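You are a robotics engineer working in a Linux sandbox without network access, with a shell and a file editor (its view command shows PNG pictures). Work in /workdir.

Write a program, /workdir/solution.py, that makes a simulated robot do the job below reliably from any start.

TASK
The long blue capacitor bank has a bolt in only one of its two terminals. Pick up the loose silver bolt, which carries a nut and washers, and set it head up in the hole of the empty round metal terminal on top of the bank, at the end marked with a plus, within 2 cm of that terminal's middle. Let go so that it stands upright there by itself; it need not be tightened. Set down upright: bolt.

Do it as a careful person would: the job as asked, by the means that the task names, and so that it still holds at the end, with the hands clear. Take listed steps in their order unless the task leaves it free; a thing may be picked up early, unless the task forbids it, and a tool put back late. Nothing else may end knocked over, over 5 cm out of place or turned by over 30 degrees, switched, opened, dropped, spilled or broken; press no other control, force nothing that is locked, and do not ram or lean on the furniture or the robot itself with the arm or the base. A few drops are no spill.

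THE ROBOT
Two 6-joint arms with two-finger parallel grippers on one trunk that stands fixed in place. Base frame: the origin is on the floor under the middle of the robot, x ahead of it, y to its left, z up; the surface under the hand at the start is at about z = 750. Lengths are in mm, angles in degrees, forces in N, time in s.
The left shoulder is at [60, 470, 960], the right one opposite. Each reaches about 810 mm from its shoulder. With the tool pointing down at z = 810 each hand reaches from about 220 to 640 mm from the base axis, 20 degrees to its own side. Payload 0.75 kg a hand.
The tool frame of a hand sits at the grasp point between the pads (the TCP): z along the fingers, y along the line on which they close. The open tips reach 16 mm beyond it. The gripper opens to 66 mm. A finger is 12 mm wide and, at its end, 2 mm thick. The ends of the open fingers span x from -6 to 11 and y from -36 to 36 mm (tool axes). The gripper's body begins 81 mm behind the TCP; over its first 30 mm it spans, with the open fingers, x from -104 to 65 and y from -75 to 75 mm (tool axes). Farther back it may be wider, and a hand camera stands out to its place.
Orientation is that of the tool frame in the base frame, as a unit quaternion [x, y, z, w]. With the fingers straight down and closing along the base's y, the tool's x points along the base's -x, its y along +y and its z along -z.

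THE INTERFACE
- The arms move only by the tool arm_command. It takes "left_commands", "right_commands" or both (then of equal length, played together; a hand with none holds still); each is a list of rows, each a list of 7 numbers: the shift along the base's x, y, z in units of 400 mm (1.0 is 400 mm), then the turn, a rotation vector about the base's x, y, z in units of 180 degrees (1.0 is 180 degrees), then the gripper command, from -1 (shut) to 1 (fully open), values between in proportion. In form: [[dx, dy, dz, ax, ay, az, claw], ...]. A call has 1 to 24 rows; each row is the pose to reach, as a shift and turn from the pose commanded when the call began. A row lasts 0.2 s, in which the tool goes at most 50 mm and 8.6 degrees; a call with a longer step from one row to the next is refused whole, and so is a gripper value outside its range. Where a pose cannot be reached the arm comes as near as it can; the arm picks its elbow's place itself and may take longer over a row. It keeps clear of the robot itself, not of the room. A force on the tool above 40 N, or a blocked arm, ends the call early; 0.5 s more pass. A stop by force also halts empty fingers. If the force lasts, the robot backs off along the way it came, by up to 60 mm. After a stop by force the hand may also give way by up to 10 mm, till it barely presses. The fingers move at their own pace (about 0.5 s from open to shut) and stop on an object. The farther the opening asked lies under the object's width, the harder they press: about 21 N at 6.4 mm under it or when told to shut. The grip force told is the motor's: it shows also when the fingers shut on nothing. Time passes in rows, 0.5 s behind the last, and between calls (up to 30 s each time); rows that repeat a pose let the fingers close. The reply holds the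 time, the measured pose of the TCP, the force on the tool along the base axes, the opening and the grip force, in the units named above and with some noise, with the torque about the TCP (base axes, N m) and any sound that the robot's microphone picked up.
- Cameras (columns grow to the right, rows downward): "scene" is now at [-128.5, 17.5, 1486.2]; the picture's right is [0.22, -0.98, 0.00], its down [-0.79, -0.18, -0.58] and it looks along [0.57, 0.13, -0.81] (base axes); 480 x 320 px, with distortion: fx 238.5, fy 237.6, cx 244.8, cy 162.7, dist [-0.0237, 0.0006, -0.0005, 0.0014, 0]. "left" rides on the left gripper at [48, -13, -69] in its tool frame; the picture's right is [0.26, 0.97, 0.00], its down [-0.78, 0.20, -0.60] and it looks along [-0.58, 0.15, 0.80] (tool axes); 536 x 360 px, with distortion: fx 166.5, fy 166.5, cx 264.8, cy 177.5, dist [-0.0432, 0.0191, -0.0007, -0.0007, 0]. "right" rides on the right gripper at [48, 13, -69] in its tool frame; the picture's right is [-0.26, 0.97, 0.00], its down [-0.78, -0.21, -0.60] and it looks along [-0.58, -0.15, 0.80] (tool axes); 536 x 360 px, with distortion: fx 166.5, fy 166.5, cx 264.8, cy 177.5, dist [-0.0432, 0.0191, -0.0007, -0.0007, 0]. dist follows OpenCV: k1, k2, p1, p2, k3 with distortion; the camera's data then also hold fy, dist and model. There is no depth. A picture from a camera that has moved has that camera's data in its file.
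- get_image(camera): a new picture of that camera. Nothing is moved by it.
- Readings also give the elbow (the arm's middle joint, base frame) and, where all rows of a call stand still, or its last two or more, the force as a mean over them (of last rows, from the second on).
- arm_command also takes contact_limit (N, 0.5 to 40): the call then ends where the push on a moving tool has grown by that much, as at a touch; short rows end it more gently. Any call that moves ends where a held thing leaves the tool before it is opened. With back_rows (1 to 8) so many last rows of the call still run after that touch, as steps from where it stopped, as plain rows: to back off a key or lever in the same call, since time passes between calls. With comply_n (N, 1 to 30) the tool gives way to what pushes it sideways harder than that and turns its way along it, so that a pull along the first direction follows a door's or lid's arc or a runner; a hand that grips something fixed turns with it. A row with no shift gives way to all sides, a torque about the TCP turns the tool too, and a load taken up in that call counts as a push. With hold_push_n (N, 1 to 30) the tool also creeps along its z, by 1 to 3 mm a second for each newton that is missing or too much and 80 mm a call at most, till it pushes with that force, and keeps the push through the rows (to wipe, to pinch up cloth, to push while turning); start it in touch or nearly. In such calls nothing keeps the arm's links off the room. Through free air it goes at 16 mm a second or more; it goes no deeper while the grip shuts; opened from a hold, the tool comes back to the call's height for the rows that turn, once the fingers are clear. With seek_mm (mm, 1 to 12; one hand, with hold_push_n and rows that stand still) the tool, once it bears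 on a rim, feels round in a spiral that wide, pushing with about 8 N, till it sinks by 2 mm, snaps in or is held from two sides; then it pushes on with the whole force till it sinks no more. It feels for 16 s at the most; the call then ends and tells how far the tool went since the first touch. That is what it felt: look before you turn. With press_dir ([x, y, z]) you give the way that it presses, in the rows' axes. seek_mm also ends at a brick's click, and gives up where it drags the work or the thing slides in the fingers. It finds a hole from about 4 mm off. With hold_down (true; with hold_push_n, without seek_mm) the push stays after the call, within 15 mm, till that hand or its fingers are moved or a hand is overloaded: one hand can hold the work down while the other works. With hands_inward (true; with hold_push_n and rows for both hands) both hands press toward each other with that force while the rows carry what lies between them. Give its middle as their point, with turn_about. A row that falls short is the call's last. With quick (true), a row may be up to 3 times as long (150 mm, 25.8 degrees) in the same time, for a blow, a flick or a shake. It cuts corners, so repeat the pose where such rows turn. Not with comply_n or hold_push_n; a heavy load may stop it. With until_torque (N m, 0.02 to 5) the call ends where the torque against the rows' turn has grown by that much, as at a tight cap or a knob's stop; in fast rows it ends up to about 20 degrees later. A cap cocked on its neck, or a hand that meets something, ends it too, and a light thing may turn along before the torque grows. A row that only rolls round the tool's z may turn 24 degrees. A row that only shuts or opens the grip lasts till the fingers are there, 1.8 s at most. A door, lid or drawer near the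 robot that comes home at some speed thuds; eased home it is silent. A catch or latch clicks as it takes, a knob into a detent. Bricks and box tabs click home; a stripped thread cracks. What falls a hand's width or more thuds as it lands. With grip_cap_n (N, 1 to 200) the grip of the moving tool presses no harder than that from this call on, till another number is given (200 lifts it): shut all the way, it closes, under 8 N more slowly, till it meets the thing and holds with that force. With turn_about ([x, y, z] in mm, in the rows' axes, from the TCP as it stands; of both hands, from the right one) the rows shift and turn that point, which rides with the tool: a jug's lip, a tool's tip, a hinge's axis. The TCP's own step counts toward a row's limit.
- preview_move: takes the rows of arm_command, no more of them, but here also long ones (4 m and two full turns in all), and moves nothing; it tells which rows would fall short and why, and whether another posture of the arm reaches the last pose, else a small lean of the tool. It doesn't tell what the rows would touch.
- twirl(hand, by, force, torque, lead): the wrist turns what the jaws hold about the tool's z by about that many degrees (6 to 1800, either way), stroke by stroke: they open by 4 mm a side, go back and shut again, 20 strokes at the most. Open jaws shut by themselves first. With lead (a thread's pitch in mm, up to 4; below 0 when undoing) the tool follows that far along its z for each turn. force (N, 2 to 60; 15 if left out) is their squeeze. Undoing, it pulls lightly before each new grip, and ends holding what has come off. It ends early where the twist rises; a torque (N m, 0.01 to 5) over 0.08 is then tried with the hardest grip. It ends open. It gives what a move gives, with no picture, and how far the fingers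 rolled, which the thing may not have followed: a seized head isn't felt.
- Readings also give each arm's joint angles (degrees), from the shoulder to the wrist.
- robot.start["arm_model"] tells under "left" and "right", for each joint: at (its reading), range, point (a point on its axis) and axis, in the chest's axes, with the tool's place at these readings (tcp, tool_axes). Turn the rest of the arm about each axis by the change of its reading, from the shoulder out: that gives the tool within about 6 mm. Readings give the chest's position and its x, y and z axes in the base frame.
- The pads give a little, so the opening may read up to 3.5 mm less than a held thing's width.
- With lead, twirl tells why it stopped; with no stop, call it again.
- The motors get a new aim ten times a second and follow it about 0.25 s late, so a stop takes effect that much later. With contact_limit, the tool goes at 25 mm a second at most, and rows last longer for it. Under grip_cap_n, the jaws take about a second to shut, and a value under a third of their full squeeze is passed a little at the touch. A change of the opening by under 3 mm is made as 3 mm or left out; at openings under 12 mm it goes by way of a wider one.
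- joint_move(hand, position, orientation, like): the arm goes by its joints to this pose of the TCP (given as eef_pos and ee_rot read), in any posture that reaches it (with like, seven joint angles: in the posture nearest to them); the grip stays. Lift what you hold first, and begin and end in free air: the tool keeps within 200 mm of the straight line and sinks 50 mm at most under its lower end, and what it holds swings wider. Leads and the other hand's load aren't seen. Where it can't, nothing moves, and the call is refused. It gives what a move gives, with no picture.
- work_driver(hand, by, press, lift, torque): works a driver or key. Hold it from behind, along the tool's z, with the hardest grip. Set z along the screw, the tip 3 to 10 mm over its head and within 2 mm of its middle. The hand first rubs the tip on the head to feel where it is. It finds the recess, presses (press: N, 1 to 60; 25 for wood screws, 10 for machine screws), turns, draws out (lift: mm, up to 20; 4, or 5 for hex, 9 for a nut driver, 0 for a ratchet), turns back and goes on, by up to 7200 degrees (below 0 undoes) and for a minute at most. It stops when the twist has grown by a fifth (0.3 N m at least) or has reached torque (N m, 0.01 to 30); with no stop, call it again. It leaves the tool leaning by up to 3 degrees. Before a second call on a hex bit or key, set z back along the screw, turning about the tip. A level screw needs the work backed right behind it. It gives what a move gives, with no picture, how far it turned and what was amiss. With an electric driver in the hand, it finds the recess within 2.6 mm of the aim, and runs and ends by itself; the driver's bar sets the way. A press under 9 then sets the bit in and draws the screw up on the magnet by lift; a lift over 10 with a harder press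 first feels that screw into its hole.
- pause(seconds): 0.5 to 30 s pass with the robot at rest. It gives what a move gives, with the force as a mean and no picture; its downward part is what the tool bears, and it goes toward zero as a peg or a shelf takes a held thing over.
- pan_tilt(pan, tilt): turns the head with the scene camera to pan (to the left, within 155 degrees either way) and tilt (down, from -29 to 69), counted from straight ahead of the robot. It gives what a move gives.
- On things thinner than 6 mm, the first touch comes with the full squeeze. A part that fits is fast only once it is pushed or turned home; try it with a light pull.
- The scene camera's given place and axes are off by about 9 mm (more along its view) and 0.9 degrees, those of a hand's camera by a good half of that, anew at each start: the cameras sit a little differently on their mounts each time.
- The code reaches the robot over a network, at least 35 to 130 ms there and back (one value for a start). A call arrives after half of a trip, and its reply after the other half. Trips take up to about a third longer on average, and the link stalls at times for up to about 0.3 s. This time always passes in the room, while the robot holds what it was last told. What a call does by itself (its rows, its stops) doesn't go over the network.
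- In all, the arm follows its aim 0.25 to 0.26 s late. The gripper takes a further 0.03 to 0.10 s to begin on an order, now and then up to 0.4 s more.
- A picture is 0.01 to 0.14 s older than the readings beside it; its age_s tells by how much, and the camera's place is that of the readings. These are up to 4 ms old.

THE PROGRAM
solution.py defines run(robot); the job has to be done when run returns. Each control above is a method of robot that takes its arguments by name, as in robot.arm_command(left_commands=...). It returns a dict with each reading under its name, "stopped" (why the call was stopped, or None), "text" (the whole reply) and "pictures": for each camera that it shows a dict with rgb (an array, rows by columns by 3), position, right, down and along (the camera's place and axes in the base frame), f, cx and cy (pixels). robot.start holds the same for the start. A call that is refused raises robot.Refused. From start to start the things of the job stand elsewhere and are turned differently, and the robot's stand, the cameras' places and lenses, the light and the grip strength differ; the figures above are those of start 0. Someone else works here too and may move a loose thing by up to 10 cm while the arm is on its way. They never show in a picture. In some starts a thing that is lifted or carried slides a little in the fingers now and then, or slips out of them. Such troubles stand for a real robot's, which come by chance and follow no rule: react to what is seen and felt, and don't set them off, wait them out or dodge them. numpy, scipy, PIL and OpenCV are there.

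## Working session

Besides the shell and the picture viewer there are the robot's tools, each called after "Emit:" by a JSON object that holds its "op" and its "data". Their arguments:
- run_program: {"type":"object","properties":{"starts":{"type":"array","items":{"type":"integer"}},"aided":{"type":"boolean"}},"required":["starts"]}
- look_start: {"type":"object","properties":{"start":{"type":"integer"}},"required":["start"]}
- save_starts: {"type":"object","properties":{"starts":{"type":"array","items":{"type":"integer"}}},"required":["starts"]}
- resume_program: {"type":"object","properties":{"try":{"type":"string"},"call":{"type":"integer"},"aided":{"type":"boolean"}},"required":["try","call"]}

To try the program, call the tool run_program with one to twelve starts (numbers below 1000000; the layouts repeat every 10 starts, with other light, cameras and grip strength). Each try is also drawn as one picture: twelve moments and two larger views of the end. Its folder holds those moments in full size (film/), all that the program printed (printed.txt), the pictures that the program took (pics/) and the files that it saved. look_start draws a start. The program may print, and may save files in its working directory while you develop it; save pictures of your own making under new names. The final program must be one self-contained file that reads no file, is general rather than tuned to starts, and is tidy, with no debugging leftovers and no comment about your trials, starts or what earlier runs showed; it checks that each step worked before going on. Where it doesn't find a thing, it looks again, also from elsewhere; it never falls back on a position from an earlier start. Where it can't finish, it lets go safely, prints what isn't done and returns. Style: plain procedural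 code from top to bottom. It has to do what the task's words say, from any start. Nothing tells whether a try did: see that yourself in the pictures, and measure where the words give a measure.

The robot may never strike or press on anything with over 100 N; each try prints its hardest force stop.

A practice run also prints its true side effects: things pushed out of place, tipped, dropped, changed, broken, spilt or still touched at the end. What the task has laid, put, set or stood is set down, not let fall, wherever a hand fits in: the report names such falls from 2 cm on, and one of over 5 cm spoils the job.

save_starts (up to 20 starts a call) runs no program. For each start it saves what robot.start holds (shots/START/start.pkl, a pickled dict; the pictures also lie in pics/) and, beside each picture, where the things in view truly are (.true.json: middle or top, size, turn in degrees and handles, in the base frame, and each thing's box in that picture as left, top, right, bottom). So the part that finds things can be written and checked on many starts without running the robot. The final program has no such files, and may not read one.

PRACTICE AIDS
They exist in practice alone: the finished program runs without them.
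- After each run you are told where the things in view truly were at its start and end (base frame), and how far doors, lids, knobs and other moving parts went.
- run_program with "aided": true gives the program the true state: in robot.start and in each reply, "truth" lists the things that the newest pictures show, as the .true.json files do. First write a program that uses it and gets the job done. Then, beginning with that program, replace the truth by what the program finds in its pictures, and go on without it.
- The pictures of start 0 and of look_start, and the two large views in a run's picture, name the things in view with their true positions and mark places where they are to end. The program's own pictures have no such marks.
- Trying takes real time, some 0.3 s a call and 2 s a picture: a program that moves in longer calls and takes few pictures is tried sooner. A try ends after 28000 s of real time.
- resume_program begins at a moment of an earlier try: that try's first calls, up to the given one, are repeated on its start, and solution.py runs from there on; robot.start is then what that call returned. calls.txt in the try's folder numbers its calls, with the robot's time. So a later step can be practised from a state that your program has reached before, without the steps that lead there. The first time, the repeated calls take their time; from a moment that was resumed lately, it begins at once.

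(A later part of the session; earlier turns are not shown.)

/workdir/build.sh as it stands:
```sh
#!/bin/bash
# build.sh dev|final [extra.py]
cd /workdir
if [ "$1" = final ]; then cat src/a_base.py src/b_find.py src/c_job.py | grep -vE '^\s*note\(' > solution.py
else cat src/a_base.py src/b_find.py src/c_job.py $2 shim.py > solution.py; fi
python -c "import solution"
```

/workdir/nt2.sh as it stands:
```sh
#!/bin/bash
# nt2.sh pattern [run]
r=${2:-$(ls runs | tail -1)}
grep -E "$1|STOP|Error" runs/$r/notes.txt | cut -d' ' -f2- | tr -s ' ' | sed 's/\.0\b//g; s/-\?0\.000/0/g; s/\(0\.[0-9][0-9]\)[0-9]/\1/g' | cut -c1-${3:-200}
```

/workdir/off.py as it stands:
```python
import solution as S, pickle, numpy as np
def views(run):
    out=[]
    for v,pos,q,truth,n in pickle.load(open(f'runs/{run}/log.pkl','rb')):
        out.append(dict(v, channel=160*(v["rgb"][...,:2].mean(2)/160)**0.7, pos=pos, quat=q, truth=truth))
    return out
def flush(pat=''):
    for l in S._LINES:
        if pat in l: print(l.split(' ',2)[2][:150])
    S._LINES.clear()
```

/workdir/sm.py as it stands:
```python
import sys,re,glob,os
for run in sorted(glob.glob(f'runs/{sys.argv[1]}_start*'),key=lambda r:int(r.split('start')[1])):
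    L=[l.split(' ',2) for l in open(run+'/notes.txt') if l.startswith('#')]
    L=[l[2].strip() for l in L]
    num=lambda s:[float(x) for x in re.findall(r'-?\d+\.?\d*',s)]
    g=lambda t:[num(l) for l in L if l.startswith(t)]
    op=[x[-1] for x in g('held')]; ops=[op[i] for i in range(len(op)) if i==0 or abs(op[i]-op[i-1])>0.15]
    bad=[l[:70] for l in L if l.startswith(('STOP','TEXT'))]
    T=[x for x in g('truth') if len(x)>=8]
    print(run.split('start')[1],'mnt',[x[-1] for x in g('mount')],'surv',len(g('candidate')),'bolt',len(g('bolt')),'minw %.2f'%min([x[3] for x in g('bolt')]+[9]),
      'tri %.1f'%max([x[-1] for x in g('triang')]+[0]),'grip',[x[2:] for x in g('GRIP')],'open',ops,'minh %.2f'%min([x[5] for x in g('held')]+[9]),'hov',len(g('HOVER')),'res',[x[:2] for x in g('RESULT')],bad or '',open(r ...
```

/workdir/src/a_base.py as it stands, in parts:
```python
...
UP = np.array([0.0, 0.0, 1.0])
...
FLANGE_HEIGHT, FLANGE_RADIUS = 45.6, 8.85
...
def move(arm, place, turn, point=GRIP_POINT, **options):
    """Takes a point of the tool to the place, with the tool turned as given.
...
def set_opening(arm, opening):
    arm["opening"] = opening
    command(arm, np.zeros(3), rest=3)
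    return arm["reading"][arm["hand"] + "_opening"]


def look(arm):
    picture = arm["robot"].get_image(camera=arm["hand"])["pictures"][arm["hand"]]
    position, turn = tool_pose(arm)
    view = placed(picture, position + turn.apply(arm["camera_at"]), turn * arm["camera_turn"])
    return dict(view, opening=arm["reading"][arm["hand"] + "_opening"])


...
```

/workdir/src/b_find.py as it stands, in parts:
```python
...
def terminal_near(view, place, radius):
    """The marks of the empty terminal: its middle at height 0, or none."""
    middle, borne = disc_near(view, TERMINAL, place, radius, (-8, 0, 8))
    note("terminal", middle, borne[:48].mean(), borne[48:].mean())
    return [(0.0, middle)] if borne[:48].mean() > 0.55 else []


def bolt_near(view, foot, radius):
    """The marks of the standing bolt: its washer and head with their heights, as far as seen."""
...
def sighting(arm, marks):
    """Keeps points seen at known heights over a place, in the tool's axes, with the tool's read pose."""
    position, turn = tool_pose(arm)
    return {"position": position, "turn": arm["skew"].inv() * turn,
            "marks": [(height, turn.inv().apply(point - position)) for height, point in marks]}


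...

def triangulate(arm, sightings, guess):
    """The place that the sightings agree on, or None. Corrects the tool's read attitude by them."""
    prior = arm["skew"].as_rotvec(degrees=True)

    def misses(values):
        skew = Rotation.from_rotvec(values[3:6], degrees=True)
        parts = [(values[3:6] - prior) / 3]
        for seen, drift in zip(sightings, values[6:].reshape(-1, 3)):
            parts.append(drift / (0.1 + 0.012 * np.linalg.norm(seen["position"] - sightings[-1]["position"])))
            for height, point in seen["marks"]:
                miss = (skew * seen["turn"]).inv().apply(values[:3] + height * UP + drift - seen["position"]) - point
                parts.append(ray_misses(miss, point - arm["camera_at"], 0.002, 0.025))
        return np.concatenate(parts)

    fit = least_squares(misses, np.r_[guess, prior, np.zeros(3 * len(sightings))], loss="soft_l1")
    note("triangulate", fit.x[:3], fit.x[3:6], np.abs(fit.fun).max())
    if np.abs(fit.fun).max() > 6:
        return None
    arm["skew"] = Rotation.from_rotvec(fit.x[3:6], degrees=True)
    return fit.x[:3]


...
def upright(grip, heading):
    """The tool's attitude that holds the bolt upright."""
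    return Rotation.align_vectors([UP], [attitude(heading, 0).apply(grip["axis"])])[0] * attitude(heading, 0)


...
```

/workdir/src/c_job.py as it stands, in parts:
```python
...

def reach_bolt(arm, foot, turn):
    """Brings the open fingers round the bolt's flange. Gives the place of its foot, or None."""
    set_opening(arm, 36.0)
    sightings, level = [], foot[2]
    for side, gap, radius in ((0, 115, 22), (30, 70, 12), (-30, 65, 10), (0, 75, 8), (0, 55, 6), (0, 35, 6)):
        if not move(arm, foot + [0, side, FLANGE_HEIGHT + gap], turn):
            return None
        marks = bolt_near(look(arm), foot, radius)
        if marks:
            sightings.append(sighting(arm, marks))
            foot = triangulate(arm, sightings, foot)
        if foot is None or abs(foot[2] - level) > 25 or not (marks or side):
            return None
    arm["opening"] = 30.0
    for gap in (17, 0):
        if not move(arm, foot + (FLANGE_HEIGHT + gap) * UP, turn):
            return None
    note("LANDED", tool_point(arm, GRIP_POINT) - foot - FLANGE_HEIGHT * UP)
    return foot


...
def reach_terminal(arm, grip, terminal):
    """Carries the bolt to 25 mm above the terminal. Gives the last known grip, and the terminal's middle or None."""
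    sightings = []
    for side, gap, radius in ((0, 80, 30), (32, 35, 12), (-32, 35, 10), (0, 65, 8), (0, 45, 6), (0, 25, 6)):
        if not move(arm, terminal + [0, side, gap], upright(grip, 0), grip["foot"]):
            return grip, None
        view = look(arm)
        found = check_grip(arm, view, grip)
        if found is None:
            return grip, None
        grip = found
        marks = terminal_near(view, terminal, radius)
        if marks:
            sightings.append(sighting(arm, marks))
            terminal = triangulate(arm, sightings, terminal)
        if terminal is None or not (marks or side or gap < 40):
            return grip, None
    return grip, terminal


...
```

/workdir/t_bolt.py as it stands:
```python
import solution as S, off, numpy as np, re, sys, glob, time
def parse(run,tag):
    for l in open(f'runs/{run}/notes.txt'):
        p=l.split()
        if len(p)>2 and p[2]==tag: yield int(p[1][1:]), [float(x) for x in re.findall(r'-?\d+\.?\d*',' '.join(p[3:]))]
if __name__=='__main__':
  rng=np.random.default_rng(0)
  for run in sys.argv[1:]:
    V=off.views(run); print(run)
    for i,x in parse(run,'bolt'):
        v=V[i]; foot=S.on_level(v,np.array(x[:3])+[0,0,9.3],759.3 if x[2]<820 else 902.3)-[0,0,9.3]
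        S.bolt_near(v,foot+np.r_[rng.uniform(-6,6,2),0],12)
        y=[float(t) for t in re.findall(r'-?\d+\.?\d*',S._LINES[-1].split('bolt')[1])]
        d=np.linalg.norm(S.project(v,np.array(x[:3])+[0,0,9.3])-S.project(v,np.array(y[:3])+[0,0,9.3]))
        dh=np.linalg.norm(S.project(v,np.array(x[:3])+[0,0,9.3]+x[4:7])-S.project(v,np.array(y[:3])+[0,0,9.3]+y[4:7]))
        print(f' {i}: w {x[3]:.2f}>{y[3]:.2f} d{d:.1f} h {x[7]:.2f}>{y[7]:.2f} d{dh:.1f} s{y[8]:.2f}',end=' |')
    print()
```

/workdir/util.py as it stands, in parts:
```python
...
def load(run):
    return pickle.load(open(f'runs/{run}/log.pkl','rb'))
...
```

View /tmp/see.png

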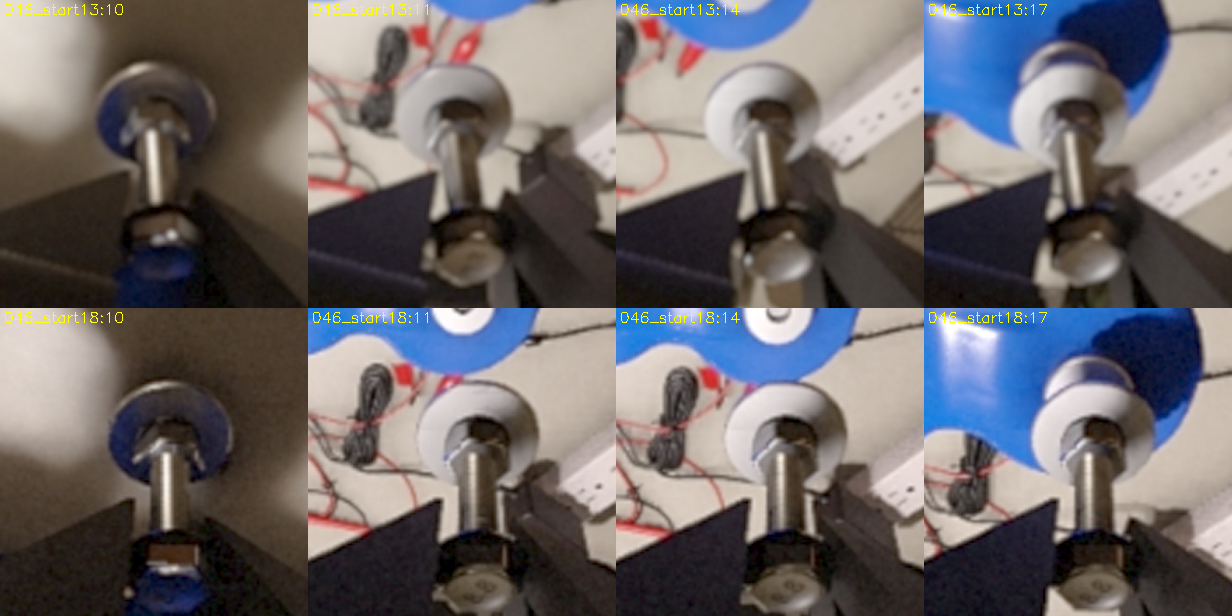

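```bash
cd /workdir && cat > t_truth.py <<'E'
import solution as S, off, numpy as np, re, sys, glob, pickle
from t_bolt import parse
# true state at the last hover of each run, and tilt on the way
for run in sorted(sum([glob.glob(f'runs/{a}_start*') for a in sys.argv[1:]],[]),key=lambda r:int(r.split('start')[1])):
    run=run[5:]; V=off.views(run); H=list(parse(run,'HOVER'))
    if not H: continue
    end=V[-1]['truth']['plus terminal bolt']['centre']
    out=[]
    for i,x in H:
        T=V[i]['truth']; b=T['plus terminal bolt']; w=T.get('plus terminal washer') or T.get('plus terminal nut')
        ax=np.array(w['axis']); ax=ax*np.sign(ax[2]); foot=np.array(b['centre'])-26*ax-[end[0],end[1],893]
        out.append('est(%.1f %.1f %.1f) true(%.1f %.1f %.0f) tilt(%.2f %.2f)'%(*x[:3],*foot,*ax[:2]))
    print(run.split('start')[1],out[-1])
E
python t_truth.py 044 045 046; ./nt2.sh "truth" 046_start13 100 | tail -10
python - <<'E'
import off,numpy as np
V=off.views('046_start13')
for i in range(10,20): print(i,np.round(V[i]['pos'],1))
E
```

```text
0 est(0.1 0.9 7.4) true(-0.7 1.5 8) tilt(-0.01 0.02)
1 est(-0.0 0.4 4.8) true(0.5 0.0 5) tilt(-0.02 0.00)
2 est(-0.5 0.2 7.1) true(2.0 -0.2 4) tilt(-0.04 -0.03)
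3 est(0.4 -0.4 6.5) true(2.3 -0.2 3) tilt(-0.05 -0.03)
4 est(0.5 -0.3 6.9) true(0.3 -0.3 5) tilt(-0.01 0.01)
5 est(-0.2 0.4 5.8) true(-0.7 0.7 7) tilt(-0.01 0.01)
6 est(-0.3 -0.3 8.0) true(0.0 -0.3 7) tilt(-0.04 0.01)
7 est(-0.5 0.4 5.4) true(0.3 0.0 4) tilt(-0.01 0.00)
8 est(-0.3 0.3 6.4) true(-1.0 0.3 7) tilt(-0.04 -0.01)
9 est(-0.1 0.4 7.0) true(0.5 -0.3 5) tilt(-0.02 0.01)
10 est(-0.1 0.2 7.1) true(0.3 0.7 7) tilt(-0.05 0.01)
11 est(0.5 -0.2 6.9) true(-0.3 -0.3 7) tilt(0.01 0.01)
12 est(-0.5 -0.6 6.4) true(-0.3 -0.5 5) tilt(0.01 -0.02)
13 est(-0.2 0.4 7.5) true(0.1 -0.2 7) tilt(-0.08 -0.07)
14 est(0.1 0.7 6.5) true(0.3 0.0 5) tilt(-0.01 0.00)
15 est(-0.2 0.3 7.1) true(-0.7 0.5 8) tilt(-0.09 0.02)
16 est(0.5 -0.6 7.1) true(0.8 -0.7 5) tilt(-0.03 -0.01)
17 est(0.8 -0.3 6.9) true(0.5 0.0 6) tilt(-0.02 0.00)
18 est(0.2 -0.4 6.7) true(0.5 -0.7 6) tilt(-0.02 -0.01)
19 est(0.1 0.6 5.5) true(-0.5 -0.3 6) tilt(-0.02 0.01)
v10 truth [[373 250 1000] 168 974] [-0.03 0.10] [385 99 821]
v11 truth [[362 290 961] 169 935] [-0.02 0.02] [385 99 821]
v12 truth [[363 228 952] 168 926] [-0.03 -0.01] [385 99 821]
v13 truth [[360 249 980] 173 953] [-0.08 -0.10] [385 99 821]
v14 truth [[364 251 968] 173 941] [-0.07 -0.08] [385 99 821]
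v15 truth [[361 251 943] 173 916] [-0.07 -0.08] [385 99 821]
v16 truth [[360 254 925] 172 898] [-0.08 -0.06] [385 99 821]
v17 truth [[363 255 928] 172 901] [-0.09 -0.07] [385 99 821]
v18 truth [[361 254 926] 172 899] [-0.08 -0.07] [385 99 821]
v19 truth [[363 256 919] 173 893] [0 0] [385 99 821]
10 [297.9  18.7 800.8]
11 [ 373.9  242.7 1025.7]
12 [362.8 281.5 985.7]
13 [362.2 217.  976.6]
14 [ 359.2  236.8 1004.1]
15 [362.8 238.1 992.4]
16 [359.6 237.9 967.2]
17 [357.9 241.3 948.6]
18 [361.  241.6 951.5]
19 [358.8 241.  949.9]
```

```bash
cd /workdir && cat > t_tilt.py <<'E'
import solution as S, off, numpy as np, re, sys, glob, pickle
from t_bolt import parse
from scipy.spatial.transform import Rotation as R
A=[]
for run in sorted(sum([glob.glob(f'runs/{a}_start*') for a in sys.argv[1:]],[]),key=lambda r:int(r.split('start')[1])):
    run=run[5:]; V=off.views(run); H=dict(parse(run,'held')); Tr=dict(parse(run,'triangulate'))
    if 17 not in H: continue
    row=[]
    for i in range(10,18):
        T=V[i]['truth']; w=T.get('plus terminal washer') or T.get('plus terminal nut')
        ax=np.array(w['axis']); ax=ax*np.sign(ax[2]); row.append(ax[:2]-H[i][3:5])
    row=np.array(row); A.append(row)
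    print(run.split('start')[1].rjust(2),' '.join('%3.0f,%3.0f'%tuple(100*r) for r in row),'| skew pick',Tr[9][3:6],'end',Tr[16][3:6],'open',H[17][-1])
A=np.array(A); print('mean',np.round(100*A.mean(0),1).tolist()); print('std',np.round(100*A.std(0),1).tolist())
E
python t_tilt.py 044 045 046
```

```text
 0  -1, -0  -3, -1  -2,  0  -1,  3   0,  2  -0,  3  -1,  4  -2,  2 | skew pick [-3.5, -0.113, 3.1] end [-1.5, -1.1, 4.3] open 14.4
 1  -1,  0  -2, -2  -3, -1  -2,  0  -2,  1  -2,  1  -3,  1  -2,  1 | skew pick [0.45, -1.3, -2.9] end [1.4, -2.0, -3.0] open 14.8
 2  -2, -1  -6,  1  -7, -2  -4, -4  -4, -5  -4, -6  -4, -5  -4, -3 | skew pick [-1.1, 2.8, 0.754] end [-3.0, 2.0, 0.378] open 14.8
 3  -6, -2  -1,  2  -2,  3  -3, -0  -3, -6  -4, -6  -4, -6  -5, -3 | skew pick [3.2, 2.2, 0.019] end [0.908, 4.4, -2.4] open 14.3
 4  -2, -1  -3,  1  -4,  1  -2, -2  -0, -1   0, -0   0, -0  -1,  1 | skew pick [-2.0, 1.8, -1.8] end [-2.1, 1.2, -0.214] open 14.1
 5  -0,  1  -1, -2   0, -1   0, -1  -2,  0  -2,  0  -2,  1  -2,  2 | skew pick [0.624, -2.4, -1.7] end [2.5, -2.3, -2.1] open 13.0
 6  -3,  0  -1,  1  -2,  1  -3,  1  -3,  0  -3, -0  -4,  0  -4,  0 | skew pick [-0.71, 1.0, 1.5] end [-1.3, 1.1, 1.8] open 13.9
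 7  -0,  0  -0,  0  -1,  1  -1, -1  -1, -1  -1, -0  -1,  0  -1, -0 | skew pick [-0.805, 1.0, -1.1] end [-1.2, 0.584, -0.657] open 15.0
 8  -2, -0  -2,  0  -3,  0  -4, -1  -3, -2  -4, -2  -4, -1  -5, -1 | skew pick [-1.3, -0.262, -0.242] end [-2.0, -0.323, 0.951] open 13.6
 9  -4,  1  -3, -1  -3, -2  -0, -0  -2,  1  -3,  1  -2,  0  -2,  1 | skew pick [3.7, -1.1, -5.5] end [4.2, 0.172, -6.6] open 13.8
10  -1,  0  -6, -0  -7,  0  -5,  1  -4,  2  -5,  2  -5,  2  -6,  1 | skew pick [-3.5, -0.114, 3.2] end [-2.2, -1.3, 4.4] open 15.4
11   0,  1   1, -0   0, -0   1,  0   1,  1   1,  1   1,  0   1,  1 | skew pick [0.36, -1.3, -3.4] end [1.3, -1.6, -2.8] open 14.3
12  -1, -0  -0,  1  -1,  2   0, -1   1, -3   0, -3   1, -3   0, -2 | skew pick [-1.1, 2.9, 1.3] end [-2.9, 2.1, 0.266] open 14.9
13  -6,  1  -2,  2  -3,  2  -4, -0  -7, -9  -6, -8  -7, -9  -8, -6 | skew pick [3.3, 2.2, 0.562] end [-0.577, 5.0, -2.8] open 14.0
14  -1,  2  -4,  2  -6, -1  -4, -1  -1, -0  -1, -0  -0, -0  -1, -0 | skew pick [-1.9, 1.5, -1.8] end [-2.5, 0.777, -0.523] open 13.7
15   2,  2  -1, -3  -0, -2  -1,  1  -5,  3  -5,  3 -10,  2  -9,  2 | skew pick [0.53, -2.3, -1.9] end [2.7, -1.4, -2.1] open 12.9
16  -2, -2  -1,  1  -4,  0  -2,  0  -2, -0  -3, -0  -3,  0  -3, -2 | skew pick [-0.786, 1.3, 2.0] end [-1.5, 1.5, 1.6] open 14.0
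17  -1,  0  -0,  0  -1, -0  -1,  0  -1,  0  -1,  0  -0,  1  -1,  1 | skew pick [-0.885, 1.2, -0.74] end [-0.767, 0.907, -0.267] open 14.5
18  -2, -0  -2,  1  -3,  0  -2, -2  -2, -1  -3, -2  -2, -1  -1, -2 | skew pick [-1.3, 0.082, -0.129] end [-2.0, -0.336, 0.422] open 14.2
19   0,  0   2, -1   2,  0   0,  0  -1,  0  -1,  1  -1,  1  -2,  1 | skew pick [3.7, -1.0, -5.2] end [4.2, 0.556, -6.6] open 14.4
mean [[-1.7, 0.1], [-1.8, 0.1], [-2.4, 0.1], [-1.9, -0.2], [-2.2, -0.9], [-2.4, -0.8], [-2.6, -0.6], [-2.8, -0.3]]
std [[1.9, 1.0], [2.0, 1.4], [2.3, 1.3], [1.7, 1.5], [2.0, 2.8], [1.9, 2.9], [2.6, 2.8], [2.5, 2.1]]
```

```bash
cd /workdir && grep -l twirl exp*.py; grep -l -i "twirl\|rolled" runs/*/notes.txt runs/*/calls.txt 2>/dev/null | head; f=$(grep -l twirl exp*.py | tail -1); grep -n -B8 -A8 twirl $f | head -50; for r in $(grep -l -i "twirl" runs/*/calls.txt | xargs -n1 dirname | tail -2); do echo $r; grep -i twirl $r/calls.txt | cut -c1-200; grep -iE -A3 "rolled|twirl" $r/notes.txt | cut -c1-220 | head -14; done; python -c "
import pickle; s=pickle.load(open('shots/0/start.pkl','rb')); print(s['arm_model']['left']['range'])"
```

```text
runs/033_start14/notes.txt
runs/033_start14/calls.txt
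runs/033_start14
57 124.1 s twirl
59 195.8 s twirl
61 239.5 s twirl
#13 v4 TEXT fingers rolled: 360.0
#13 v4 TEXT strokes: 5
#13 v4 twirl [2.7 0.190 6.6] 65.9 124.1
#14 v4    truth [[313.0 206.0 917.0] -122.0 892.0] [0.000 0.000] [335.0 49.0 821.0]
#15 v5 TEXT fingers rolled: 231.0
#15 v5 TEXT strokes: 3
#15 v5 twirl [7.2 -2.9 -8.2] 65.9 195.8
#16 v5    truth [[314.0 206.0 917.0] 43.0 891.0] [0.000 0.000] [335.0 49.0 821.0]
#17 v6 STOPPED the force on the tool changed by as much as was asked; the commanded pose is now the measured one
#17 v6 TEXT stopped: the force on the tool changed by as much as was asked; the commanded pose is now the measured one
#17 v6 TEXT fingers rolled: 51.0
#17 v6 TEXT strokes: 2
#17 v6 twirl [2.2 0.961 -5.3] 65.9 239.5
#18 v6    truth [[314.0 206.0 917.0] -6.0 891.0] [0.000 0.000] [335.0 49.0 821.0]
[[-175.0, 175.0], [-104.0, 70.0], [0.0, 0.0], [2.0, 178.0], [-175.0, 175.0], [-105.0, 126.0], [-175.0, 175.0]]
```

```bash
cd /workdir && rm -rf src_v2 && cp -r src src_v2 && python - <<'E'
b=open('src/b_find.py').read()
b=b.replace('''    return {"position": position, "turn": arm["skew"].inv() * turn,
''','''    return {"position": position, "turn": arm["skew"].inv() * turn, "skew": arm["skew"],
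''')
b=b.replace('''def triangulate(arm, sightings, guess):
    """The place that the sightings agree on, or None. Corrects the tool's read attitude by them."""
    prior = arm["skew"].as_rotvec(degrees=True)
''','''def triangulate(arm, sightings, guess, doubt):
    """The place that the sightings agree on, or None.

    Also corrects the tool's read attitude, which is in doubt by so many degrees."""
    prior = sightings[0]["skew"].as_rotvec(degrees=True)
''').replace('(values[3:6] - prior) / 3]','(values[3:6] - prior) / doubt]')
open('src/b_find.py','w').write(b)
c=open('src/c_job.py').read()
old=c[c.index('def reach_bolt'):c.index('    arm["opening"] = 30.0')]
new='''def reach_bolt(arm, foot, turn):
    """Brings the open fingers round the bolt's flange. Gives the place of its foot, or None."""
    set_opening(arm, 36.0)
    sightings, level = [], foot[2]
    for side, gap in ((70, 115), (55, 65), (28, 60), (0, 80), (0, 55), (0, 35)):
        if not move(arm, foot + turn.apply([0, side, 0]) + (FLANGE_HEIGHT + gap) * UP, turn):
            return None
        marks = bolt_near(look(arm), foot, 10 if sightings else 25)
        if marks:
            sightings.append(sighting(arm, marks))
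            foot = triangulate(arm, sightings, foot, 3.0)
        if not sightings or foot is None or abs(foot[2] - level) > 25 or not (marks or side):
            return None
'''
c=c.replace(old,new)
c=c.replace('''    for side, gap, radius in ((0, 80, 30), (32, 35, 12), (-32, 35, 10), (0, 65, 8), (0, 45, 6), (0, 25, 6)):
        if not move(arm, terminal + [0, side, gap], upright(grip, 0), grip["foot"]):''','''    for side, gap in ((-80, 70), (-55, 35), (-28, 35), (0, 65), (0, 45), (0, 25)):
        if not move(arm, terminal + [0, side, gap], upright(grip, 0), grip["foot"]):''')
c=c.replace('terminal_near(view, terminal, radius)','terminal_near(view, terminal, 10 if sightings else 30)').replace('triangulate(arm, sightings, terminal)','triangulate(arm, sightings, terminal, 1.2)')
open('src/c_job.py','w').write(c)
E
./build.sh dev
```

```text
(no output)
```

Emit:
{"op": "run_program", "data": {"starts": [22,23,25,20,27], "aided": true}}

```text
start 22: the program ran to its end; ended at 75 s after 56 calls; force stops 0; side effects: none; picture: runs/047_start22/film.png
truly, at the start (base frame, mm): plus terminal bolt middle [302.0, 42.0, 776.0], turned -154.0 degrees; supercapacitor bank middle [385.0, 49.0, 821.0], turned -82.0 degrees; minus terminal bolt middle [409.0, -117.0, 919.0], turned -82.0 degrees; minus terminal nut middle [409.0, -117.0, 900.0], turned to 90.0 degrees (shut 0.0, open 12470.0); minus spring washer middle [409.0, -117.0, 896.0], slid to 0.3 (shut 0.0, open 44.0); minus terminal washer middle [409.0, -117.0, 894.0], slid to -0.0 (shut 0.0, open 43.0); plus terminal nut middle [302.0, 42.0, 765.0], turned to 90.0 degrees (shut 0.0, open 7862.0); plus terminal washer middle [302.0, 42.0, 758.0], slid to -0.2 (shut 0.0, open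 27.0); fan rotor middle [296.0, 428.0, 858.0], turned to -0.0 degrees (shut 0.0, open 360.0); hand fan middle [296.0, 428.0, 831.0], turned 51.0 degrees; pliers handle middle [317.0, -197.0, 756.0], turned to 5.0 degrees (shut 0.0, open 34.0); pliers middle [338.0, -199.0, 756.0], turned 81.0 degrees; adapter minus wire middle [480.0, 66.0, 752.0]; fan button middle [310.0, 417.0, 792.0], slid to -0.0 (shut 0.0, open 2.0); black meter lead middle [516.0, 22.0, 762.0]; red meter lead middle [518.0, 43.0, 764.0]
truly, at the end (base frame, mm): plus terminal bolt middle [363.0, 206.0, 919.0], turned -164.0 degrees; supercapacitor bank middle [385.0, 49.0, 821.0], turned -82.0 degrees; plus terminal nut middle [363.0, 206.0, 908.0], turned to 90.0 degrees (shut 0.0, open 7862.0); plus spring washer middle [363.0, 206.0, 904.0], slid to 0.3 (shut 0.0, open 28.0); plus terminal washer middle [363.0, 206.0, 901.0], slid to -0.2 (shut 0.0, open 27.0); fan rotor middle [296.0, 428.0, 858.0], turned to -0.0 degrees (shut 0.0, open 360.0); hand fan middle [296.0, 428.0, 831.0], turned 51.0 degrees; fan button middle [310.0, 417.0, 792.0], slid to -0.0 (shut 0.0, open 2.0); red tape marker middle [405.0, 369.0, 776.0], turned -91.0 degrees; adapter plus wire middle [419.0, 392.0, 779.0]; minus terminal bolt middle [409.0, -117.0, 919.0], turned -82.0 degrees; adapter plus wire middle [402.0, 322.0, 759.0]; power adapter middle [536.0, 322.0, 791.0], turned -115.0 degrees; power strip middle [477.0, 374.0, 766.0], turned -115.0 degrees; minus terminal nut middle [409.0, -117.0, 900.0], turned to 90.0 degrees (shut 0.0, open 12470.0); minus terminal washer middle [409.0, -117.0, 894.0], slid to -0.0 (shut 0.0, open 43.0)
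truly, parts that move: minus terminal nut turns from 0 (shut) to 12470 (open) degrees: 90 at the start, 90 to 90 on the way, 90 at the end; minus spring washer slides from 0 (shut) to 44 (open) mm: 0.3 at the start, 0.3 to 0.3 on the way, 0.3 at the end; minus terminal washer slides from 0 (shut) to 43 (open) mm: -0 at the start, -0 to -0 on the way, -0 at the end; plus terminal nut turns from 0 (shut) to 7862 (open) degrees: 90 at the start, 90 to 90 on the way, 90 at the end; plus terminal washer slides from 0 (shut) to 27 (open) mm: -0.2 at the start, -0.2 to -0.2 on the way, -0.2 at the end; fan rotor turns from 0 (shut) to 360 (open) degrees: -0 at the start, -0 to -0 on the way, -0 at the end; pliers handle turns from 0 (shut) to 34 (open) degrees: 5 at the start, 5 to 5 on the way, 5 at the end; fan button slides from 0 (shut) to 2 (open) mm: -0 at the start, -0 to -0 on the way, -0 at the end
The bolt stands in the plus terminal.

start 23: the program ran to its end; ended at 82 s after 61 calls; force stops 0; side effects: none; picture: runs/047_start23/film.png
truly, at the start (base frame, mm): plus terminal bolt middle [304.0, 30.0, 776.0], turned 174.0 degrees; supercapacitor bank middle [385.0, 99.0, 821.0], turned -82.0 degrees; minus terminal bolt middle [409.0, -67.0, 919.0], turned -82.0 degrees; minus terminal nut middle [409.0, -67.0, 900.0], turned to 90.0 degrees (shut 0.0, open 12470.0); minus terminal washer middle [409.0, -67.0, 894.0], slid to -0.0 (shut 0.0, open 43.0); fan rotor middle [296.0, 478.0, 858.0], turned to -0.0 degrees (shut 0.0, open 360.0); plus terminal nut middle [304.0, 30.0, 765.0], turned to 90.0 degrees (shut 0.0, open 7862.0); plus terminal washer middle [304.0, 30.0, 758.0], slid to -0.2 (shut 0.0, open 27.0); hand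 fan middle [296.0, 478.0, 831.0], turned 51.0 degrees; pliers handle middle [317.0, -147.0, 756.0], turned to 5.0 degrees (shut 0.0, open 34.0); red tape marker middle [405.0, 418.0, 776.0], turned -91.0 degrees; pliers middle [338.0, -149.0, 756.0], turned 81.0 degrees; adapter plus wire middle [419.0, 442.0, 779.0]; adapter plus wire middle [402.0, 372.0, 759.0]; fan stand middle [297.0, 477.0, 763.0], turned 51.0 degrees; adapter minus wire middle [480.0, 116.0, 752.0]
truly, at the end (base frame, mm): plus terminal bolt middle [363.0, 256.0, 919.0], turned 168.0 degrees; supercapacitor bank middle [385.0, 99.0, 821.0], turned -82.0 degrees; plus terminal nut middle [363.0, 256.0, 908.0], turned to 90.0 degrees (shut 0.0, open 7862.0); plus spring washer middle [363.0, 256.0, 904.0], slid to 0.3 (shut 0.0, open 28.0); plus terminal washer middle [363.0, 256.0, 901.0], slid to -0.2 (shut 0.0, open 27.0); fan rotor middle [296.0, 478.0, 858.0], turned to -0.0 degrees (shut 0.0, open 360.0); hand fan middle [296.0, 478.0, 831.0], turned 51.0 degrees; red tape marker middle [405.0, 418.0, 776.0], turned -91.0 degrees; fan button middle [310.0, 466.0, 792.0], slid to -0.0 (shut 0.0, open 2.0); adapter plus wire middle [419.0, 442.0, 779.0]; adapter plus wire middle [402.0, 372.0, 759.0]; power adapter middle [536.0, 372.0, 791.0], turned -115.0 degrees; taped splice middle [424.0, 322.0, 755.0], turned -90.0 degrees; power strip middle [477.0, 424.0, 766.0], turned -115.0 degrees; load resistor middle [430.0, -380.0, 757.0], turned -78.0 degrees; spanner middle [320.0, -450.0, 754.0], turned -82.0 degrees
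truly, parts that move: minus terminal nut turns from 0 (shut) to 12470 (open) degrees: 90 at the start, 90 to 90 on the way, 90 at the end; minus terminal washer slides from 0 (shut) to 43 (open) mm: -0 at the start, -0 to -0 on the way, -0 at the end; fan rotor turns from 0 (shut) to 360 (open) degrees: -0 at the start, -0 to -0 on the way, -0 at the end; plus terminal nut turns from 0 (shut) to 7862 (open) degrees: 90 at the start, 90 to 90 on the way, 90 at the end; plus terminal washer slides from 0 (shut) to 27 (open) mm: -0.2 at the start, -0.2 to -0.2 on the way, -0.2 at the end; pliers handle turns from 0 (shut) to 34 (open) degrees: 5 at the start, 5 to 5 on the way, 5 at the end; red alligator clip lever turns from 0 (shut) to 38 (open) degrees: -0 at the start, -0 to -0 on the way, -0 at the end; multimeter range dial turns from 0 (shut) to 180 (open) degrees: 54 at the start, 54 to 54 on the way, 54 at the end
The bolt stands in the plus terminal.

start 25: the program ran to its end; ended at 71 s after 52 calls; force stops 0; side effects: none; picture: runs/047_start25/film.png
truly, at the start (base frame, mm): plus terminal bolt middle [340.0, -26.0, 776.0], turned 77.0 degrees; supercapacitor bank middle [435.0, 49.0, 821.0], turned -82.0 degrees; minus terminal bolt middle [459.0, -117.0, 919.0], turned -82.0 degrees; minus terminal nut middle [459.0, -117.0, 900.0], turned to 90.0 degrees (shut 0.0, open 12470.0); minus terminal washer middle [459.0, -117.0, 894.0], slid to -0.0 (shut 0.0, open 43.0); plus terminal nut middle [340.0, -26.0, 765.0], turned to 90.0 degrees (shut 0.0, open 7862.0); plus terminal washer middle [340.0, -26.0, 758.0], slid to -0.2 (shut 0.0, open 27.0); pliers handle middle [367.0, -197.0, 756.0], turned to 5.0 degrees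 (shut 0.0, open 34.0); pliers middle [388.0, -199.0, 756.0], turned 81.0 degrees; fan rotor middle [346.0, 428.0, 858.0], turned to -0.0 degrees (shut 0.0, open 360.0); black alligator clip lever middle [452.0, -260.0, 756.0], turned to -0.0 degrees (shut 0.0, open 38.0); hand fan middle [346.0, 428.0, 831.0], turned 51.0 degrees; black alligator clip middle [459.0, -257.0, 756.0], turned 138.0 degrees; adapter minus wire middle [530.0, 66.0, 752.0]; red meter lead middle [568.0, 43.0, 764.0]; black banana plug middle [601.0, -68.0, 783.0], turned -97.0 degrees
truly, at the end (base frame, mm): plus terminal bolt middle [413.0, 206.0, 919.0], turned 68.0 degrees; supercapacitor bank middle [435.0, 49.0, 821.0], turned -82.0 degrees; plus terminal nut middle [413.0, 206.0, 908.0], turned to 90.0 degrees (shut 0.0, open 7862.0); plus spring washer middle [413.0, 206.0, 904.0], slid to 0.3 (shut 0.0, open 28.0); plus terminal washer middle [413.0, 206.0, 901.0], slid to -0.2 (shut 0.0, open 27.0); fan rotor middle [346.0, 428.0, 858.0], turned to -0.0 degrees (shut 0.0, open 360.0); hand fan middle [346.0, 428.0, 831.0], turned 51.0 degrees; fan button middle [360.0, 417.0, 792.0], slid to -0.0 (shut 0.0, open 2.0); red tape marker middle [455.0, 369.0, 776.0], turned -91.0 degrees; adapter plus wire middle [469.0, 392.0, 779.0]; adapter plus wire middle [452.0, 322.0, 759.0]; minus terminal bolt middle [458.0, -117.0, 919.0], turned -82.0 degrees; fan stand middle [346.0, 428.0, 763.0], turned 51.0 degrees; taped splice middle [474.0, 273.0, 755.0], turned -90.0 degrees; minus terminal nut middle [458.0, -117.0, 900.0], turned to 90.0 degrees (shut 0.0, open 12470.0); minus terminal washer middle [458.0, -117.0, 894.0], slid to -0.0 (shut 0.0, open 43.0)
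truly, parts that move: minus terminal nut turns from 0 (shut) to 12470 (open) degrees: 90 at the start, 90 to 90 on the way, 90 at the end; minus terminal washer slides from 0 (shut) to 43 (open) mm: -0 at the start, -0 to -0 on the way, -0 at the end; plus terminal nut turns from 0 (shut) to 7862 (open) degrees: 90 at the start, 90 to 90 on the way, 90 at the end; plus terminal washer slides from 0 (shut) to 27 (open) mm: -0.2 at the start, -0.2 to -0.2 on the way, -0.2 at the end; pliers handle turns from 0 (shut) to 34 (open) degrees: 5 at the start, 5 to 5 on the way, 5 at the end; fan rotor turns from 0 (shut) to 360 (open) degrees: -0 at the start, -0 to -0 on the way, -0 at the end; black alligator clip lever turns from 0 (shut) to 38 (open) degrees: -0 at the start, -0 to -0 on the way, -0 at the end; red alligator clip lever turns from 0 (shut) to 38 (open) degrees: -0 at the start, -0 to -0 on the way, -0 at the end
The bolt stands in the plus terminal.

start 20: the program ran to its end; ended at 80 s after 60 calls; force stops 0; side effects: none; picture: runs/047_start20/film.png
truly, at the start (base frame, mm): plus terminal bolt middle [248.0, 105.0, 776.0], turned -129.0 degrees; supercapacitor bank middle [335.0, 49.0, 821.0], turned -82.0 degrees; minus terminal bolt middle [359.0, -117.0, 919.0], turned -82.0 degrees; minus terminal washer middle [359.0, -117.0, 894.0], slid to -0.0 (shut 0.0, open 43.0); plus terminal nut middle [248.0, 105.0, 765.0], turned to 90.0 degrees (shut 0.0, open 7862.0); plus terminal washer middle [248.0, 105.0, 758.0], slid to -0.2 (shut 0.0, open 27.0); fan rotor middle [246.0, 428.0, 858.0], turned to -0.0 degrees (shut 0.0, open 360.0); unmarked bare wire end middle [389.0, -46.0, 751.0], turned -90.0 degrees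; adapter minus wire middle [430.0, 66.0, 752.0]; red meter lead middle [468.0, 43.0, 764.0]; black meter lead middle [466.0, 22.0, 762.0]; adapter plus wire middle [414.0, 140.0, 754.0]; hand fan middle [246.0, 428.0, 831.0], turned 51.0 degrees; red banana plug middle [504.0, -49.0, 783.0], turned -97.0 degrees; black banana plug middle [501.0, -68.0, 783.0], turned -97.0 degrees; red clip lead middle [451.0, 140.0, 758.0]
truly, at the end (base frame, mm): plus terminal bolt middle [313.0, 206.0, 919.0], turned -138.0 degrees; supercapacitor bank middle [335.0, 49.0, 821.0], turned -82.0 degrees; plus terminal nut middle [313.0, 206.0, 908.0], turned to 90.0 degrees (shut 0.0, open 7862.0); plus spring washer middle [313.0, 206.0, 904.0], slid to 0.3 (shut 0.0, open 28.0); plus terminal washer middle [313.0, 206.0, 901.0], slid to -0.2 (shut 0.0, open 27.0); fan rotor middle [246.0, 428.0, 858.0], turned to -0.0 degrees (shut 0.0, open 360.0); hand fan middle [246.0, 428.0, 831.0], turned 51.0 degrees; red tape marker middle [355.0, 368.0, 776.0], turned -91.0 degrees; power adapter middle [486.0, 322.0, 791.0], turned -115.0 degrees; adapter plus wire middle [369.0, 392.0, 779.0]; minus terminal bolt middle [358.0, -117.0, 919.0], turned -82.0 degrees; fan button middle [260.0, 416.0, 792.0], slid to -0.0 (shut 0.0, open 2.0); adapter plus wire middle [352.0, 322.0, 759.0]; power strip middle [427.0, 374.0, 766.0], turned -115.0 degrees; minus terminal nut middle [358.0, -117.0, 900.0], turned to 90.0 degrees (shut 0.0, open 12470.0); minus spring washer middle [358.0, -117.0, 896.0], slid to 0.3 (shut 0.0, open 44.0)
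truly, parts that move: minus terminal washer slides from 0 (shut) to 43 (open) mm: -0 at the start, -0 to -0 on the way, -0 at the end; plus terminal nut turns from 0 (shut) to 7862 (open) degrees: 90 at the start, 90 to 90 on the way, 90 at the end; plus terminal washer slides from 0 (shut) to 27 (open) mm: -0.2 at the start, -0.2 to -0.2 on the way, -0.2 at the end; fan rotor turns from 0 (shut) to 360 (open) degrees: -0 at the start, -0 to -0 on the way, -0 at the end; black alligator clip lever turns from 0 (shut) to 38 (open) degrees: -0 at the start, -0 to -0 on the way, -0 at the end; red alligator clip lever turns from 0 (shut) to 38 (open) degrees: -0 at the start, -0 to -0 on the way, -0 at the end; red probe-end clip lever turns from 0 (shut) to 38 (open) degrees: 3.4 at the start, 3.4 to 3.4 on the way, 3.4 at the end; pliers handle turns from 0 (shut) to 34 (open) degrees: 5 at the start, 5 to 5 on the way, 5 at the end
The bolt stands in the plus terminal.

start 27: the program ran to its end; ended at 77 s after 59 calls; force stops 0; side effects: none; picture: runs/047_start27/film.png
truly, at the start (base frame, mm): plus terminal bolt middle [236.0, 2.0, 776.0], turned -88.0 degrees; supercapacitor bank middle [335.0, 49.0, 821.0], turned -82.0 degrees; load resistor middle [380.0, -430.0, 757.0], turned -78.0 degrees; test lamp middle [500.0, -450.0, 771.0], turned -98.0 degrees; spanner middle [270.0, -500.0, 754.0], turned -82.0 degrees; fan rotor middle [246.0, 428.0, 858.0], turned to -0.0 degrees (shut 0.0, open 360.0); ceramic fuse middle [510.0, -547.0, 753.0], turned -105.0 degrees; marker pen middle [370.0, -640.0, 759.0], turned 7.0 degrees; hand fan middle [246.0, 428.0, 831.0], turned 51.0 degrees; nine-volt battery middle [620.0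, -415.0, 774.0], turned -80.0 degrees; black alligator clip lever middle [352.0, -260.0, 756.0], turned to -0.0 degrees (shut 0.0, open 38.0); round battery middle [600.0, -540.0, 757.0], turned -82.0 degrees; black alligator clip middle [359.0, -257.0, 756.0], turned 138.0 degrees; nine-volt battery middle [632.0, -465.0, 774.0], turned -105.0 degrees; adapter plus wire middle [369.0, 392.0, 779.0]; red tape marker middle [355.0, 369.0, 776.0], turned -91.0 degrees
truly, at the end (base frame, mm): plus terminal bolt middle [313.0, 206.0, 919.0], turned -95.0 degrees; supercapacitor bank middle [335.0, 49.0, 821.0], turned -82.0 degrees; plus terminal nut middle [313.0, 206.0, 908.0], turned to 90.0 degrees (shut 0.0, open 7862.0); plus spring washer middle [313.0, 206.0, 904.0], slid to 0.3 (shut 0.0, open 28.0); plus terminal washer middle [313.0, 206.0, 901.0], slid to -0.2 (shut 0.0, open 27.0); fan rotor middle [246.0, 428.0, 858.0], turned to -0.0 degrees (shut 0.0, open 360.0); hand fan middle [246.0, 428.0, 831.0], turned 51.0 degrees; red tape marker middle [355.0, 369.0, 776.0], turned -91.0 degrees; adapter plus wire middle [369.0, 392.0, 779.0]; power adapter middle [486.0, 322.0, 791.0], turned -115.0 degrees; fan button middle [260.0, 417.0, 792.0], slid to -0.0 (shut 0.0, open 2.0); adapter plus wire middle [352.0, 322.0, 759.0]; power strip middle [427.0, 374.0, 766.0], turned -115.0 degrees; taped splice middle [374.0, 273.0, 755.0], turned -90.0 degrees; load resistor middle [380.0, -430.0, 757.0], turned -78.0 degrees; test lamp middle [500.0, -450.0, 771.0], turned -98.0 degrees
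truly, parts that move: fan rotor turns from 0 (shut) to 360 (open) degrees: -0 at the start, -0 to -0 on the way, -0 at the end; black alligator clip lever turns from 0 (shut) to 38 (open) degrees: -0 at the start, -0 to -0 on the way, -0 at the end; minus terminal washer slides from 0 (shut) to 43 (open) mm: -0 at the start, -0 to -0 on the way, -0 at the end; red alligator clip lever turns from 0 (shut) to 38 (open) degrees: -0 at the start, -0 to -0 on the way, -0 at the end; red probe-end clip lever turns from 0 (shut) to 38 (open) degrees: 3.4 at the start, 3.4 to 3.4 on the way, 3.4 at the end; plus terminal washer slides from 0 (shut) to 27 (open) mm: -0.2 at the start, -0.2 to -0.2 on the way, -0.2 at the end; fan button slides from 0 (shut) to 2 (open) mm: -0 at the start, -0 to -0 on the way, -0 at the end; pliers handle turns from 0 (shut) to 34 (open) degrees: 5 at the start, 5 to 5 on the way, 5 at the end
The bolt stands in the plus terminal.
```

```bash
cd /workdir && python sm.py 047; python t_truth.py 047; python t_tilt.py 047 | head -5
```

```text
20 mnt [1.0] surv 1 bolt 7 minw 0.92 tri 1.3 grip [[1.5, -0.453, 3.0]] open [14.6] minh 0.78 hov 3 res [[-0.007, -0.413]]  The bolt sta
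22 mnt [1.0] surv 1 bolt 7 minw 0.92 tri 2.4 grip [[2.5, -0.288, 3.3]] open [14.3] minh 0.75 hov 2 res [[0.252, 0.216]]  The bolt sta
23 mnt [1.0] surv 1 bolt 7 minw 0.78 tri 3.7 grip [[-0.502, -1.0, 0.905]] open [13.7] minh 0.72 hov 3 res [[1.2, 1.4]]  The bolt sta
25 mnt [0.966] surv 1 bolt 7 minw 0.90 tri 1.4 grip [[1.8, -1.6, 2.7]] open [14.3] minh 0.73 hov 1 res [[0.294, -0.2]]  The bolt sta
27 mnt [1.0] surv 1 bolt 7 minw 0.88 tri 1.5 grip [[2.7, -1.5, 0.182]] open [13.6] minh 0.70 hov 3 res [[0.056, -0.208]]  The bolt sta
20 est(-0.4 -0.4 6.7) true(-1.5 -1.3 7) tilt(-0.02 0.01)
22 est(-0.1 0.7 8.5) true(0.3 2.0 8) tilt(-0.01 0.00)
23 est(0.7 0.2 5.2) true(1.3 1.5 5) tilt(-0.05 -0.02)
25 est(-0.1 0.2 7.0) true(-1.5 0.0 8) tilt(0.02 0.00)
27 est(0.8 -0.4 7.1) true(-0.7 0.5 9) tilt(-0.01 0.02)
20  -0,  0  -2,  1  -1,  1  -2,  1  -2,  1  -2,  1  -2,  1  -2,  1 | skew pick [-3.3, -0.044, 3.8] end [-2.6, -0.63, 4.1] open 14.6
22  -1, -1   0,  1   0,  1  -0,  0   0,  1   0, -0   0, -0  -1,  0 | skew pick [-0.916, 2.5, 0.374] end [-1.6, 2.7, 0.376] open 14.3
23  -4, -1   1,  1  -0,  2  -1,  1  -1,  2  -2, -0  -2, -0  -4, -2 | skew pick [3.2, 2.0, -0.624] end [1.7, 4.0, -1.0] open 13.7
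25   1, -1   2, -2   3, -2   2,  0   2, -1   1, -0   1, -0   2,  1 | skew pick [0.482, -1.9, -2.1] end [1.8, -2.0, -2.1] open 14.3
27  -0,  2   1,  2  -0,  1  -1,  1   0,  2   0,  1  -0,  1  -1,  1 | skew pick [-0.614, 0.961, -0.373] end [0.05, 1.3, -0.398] open 13.6
```

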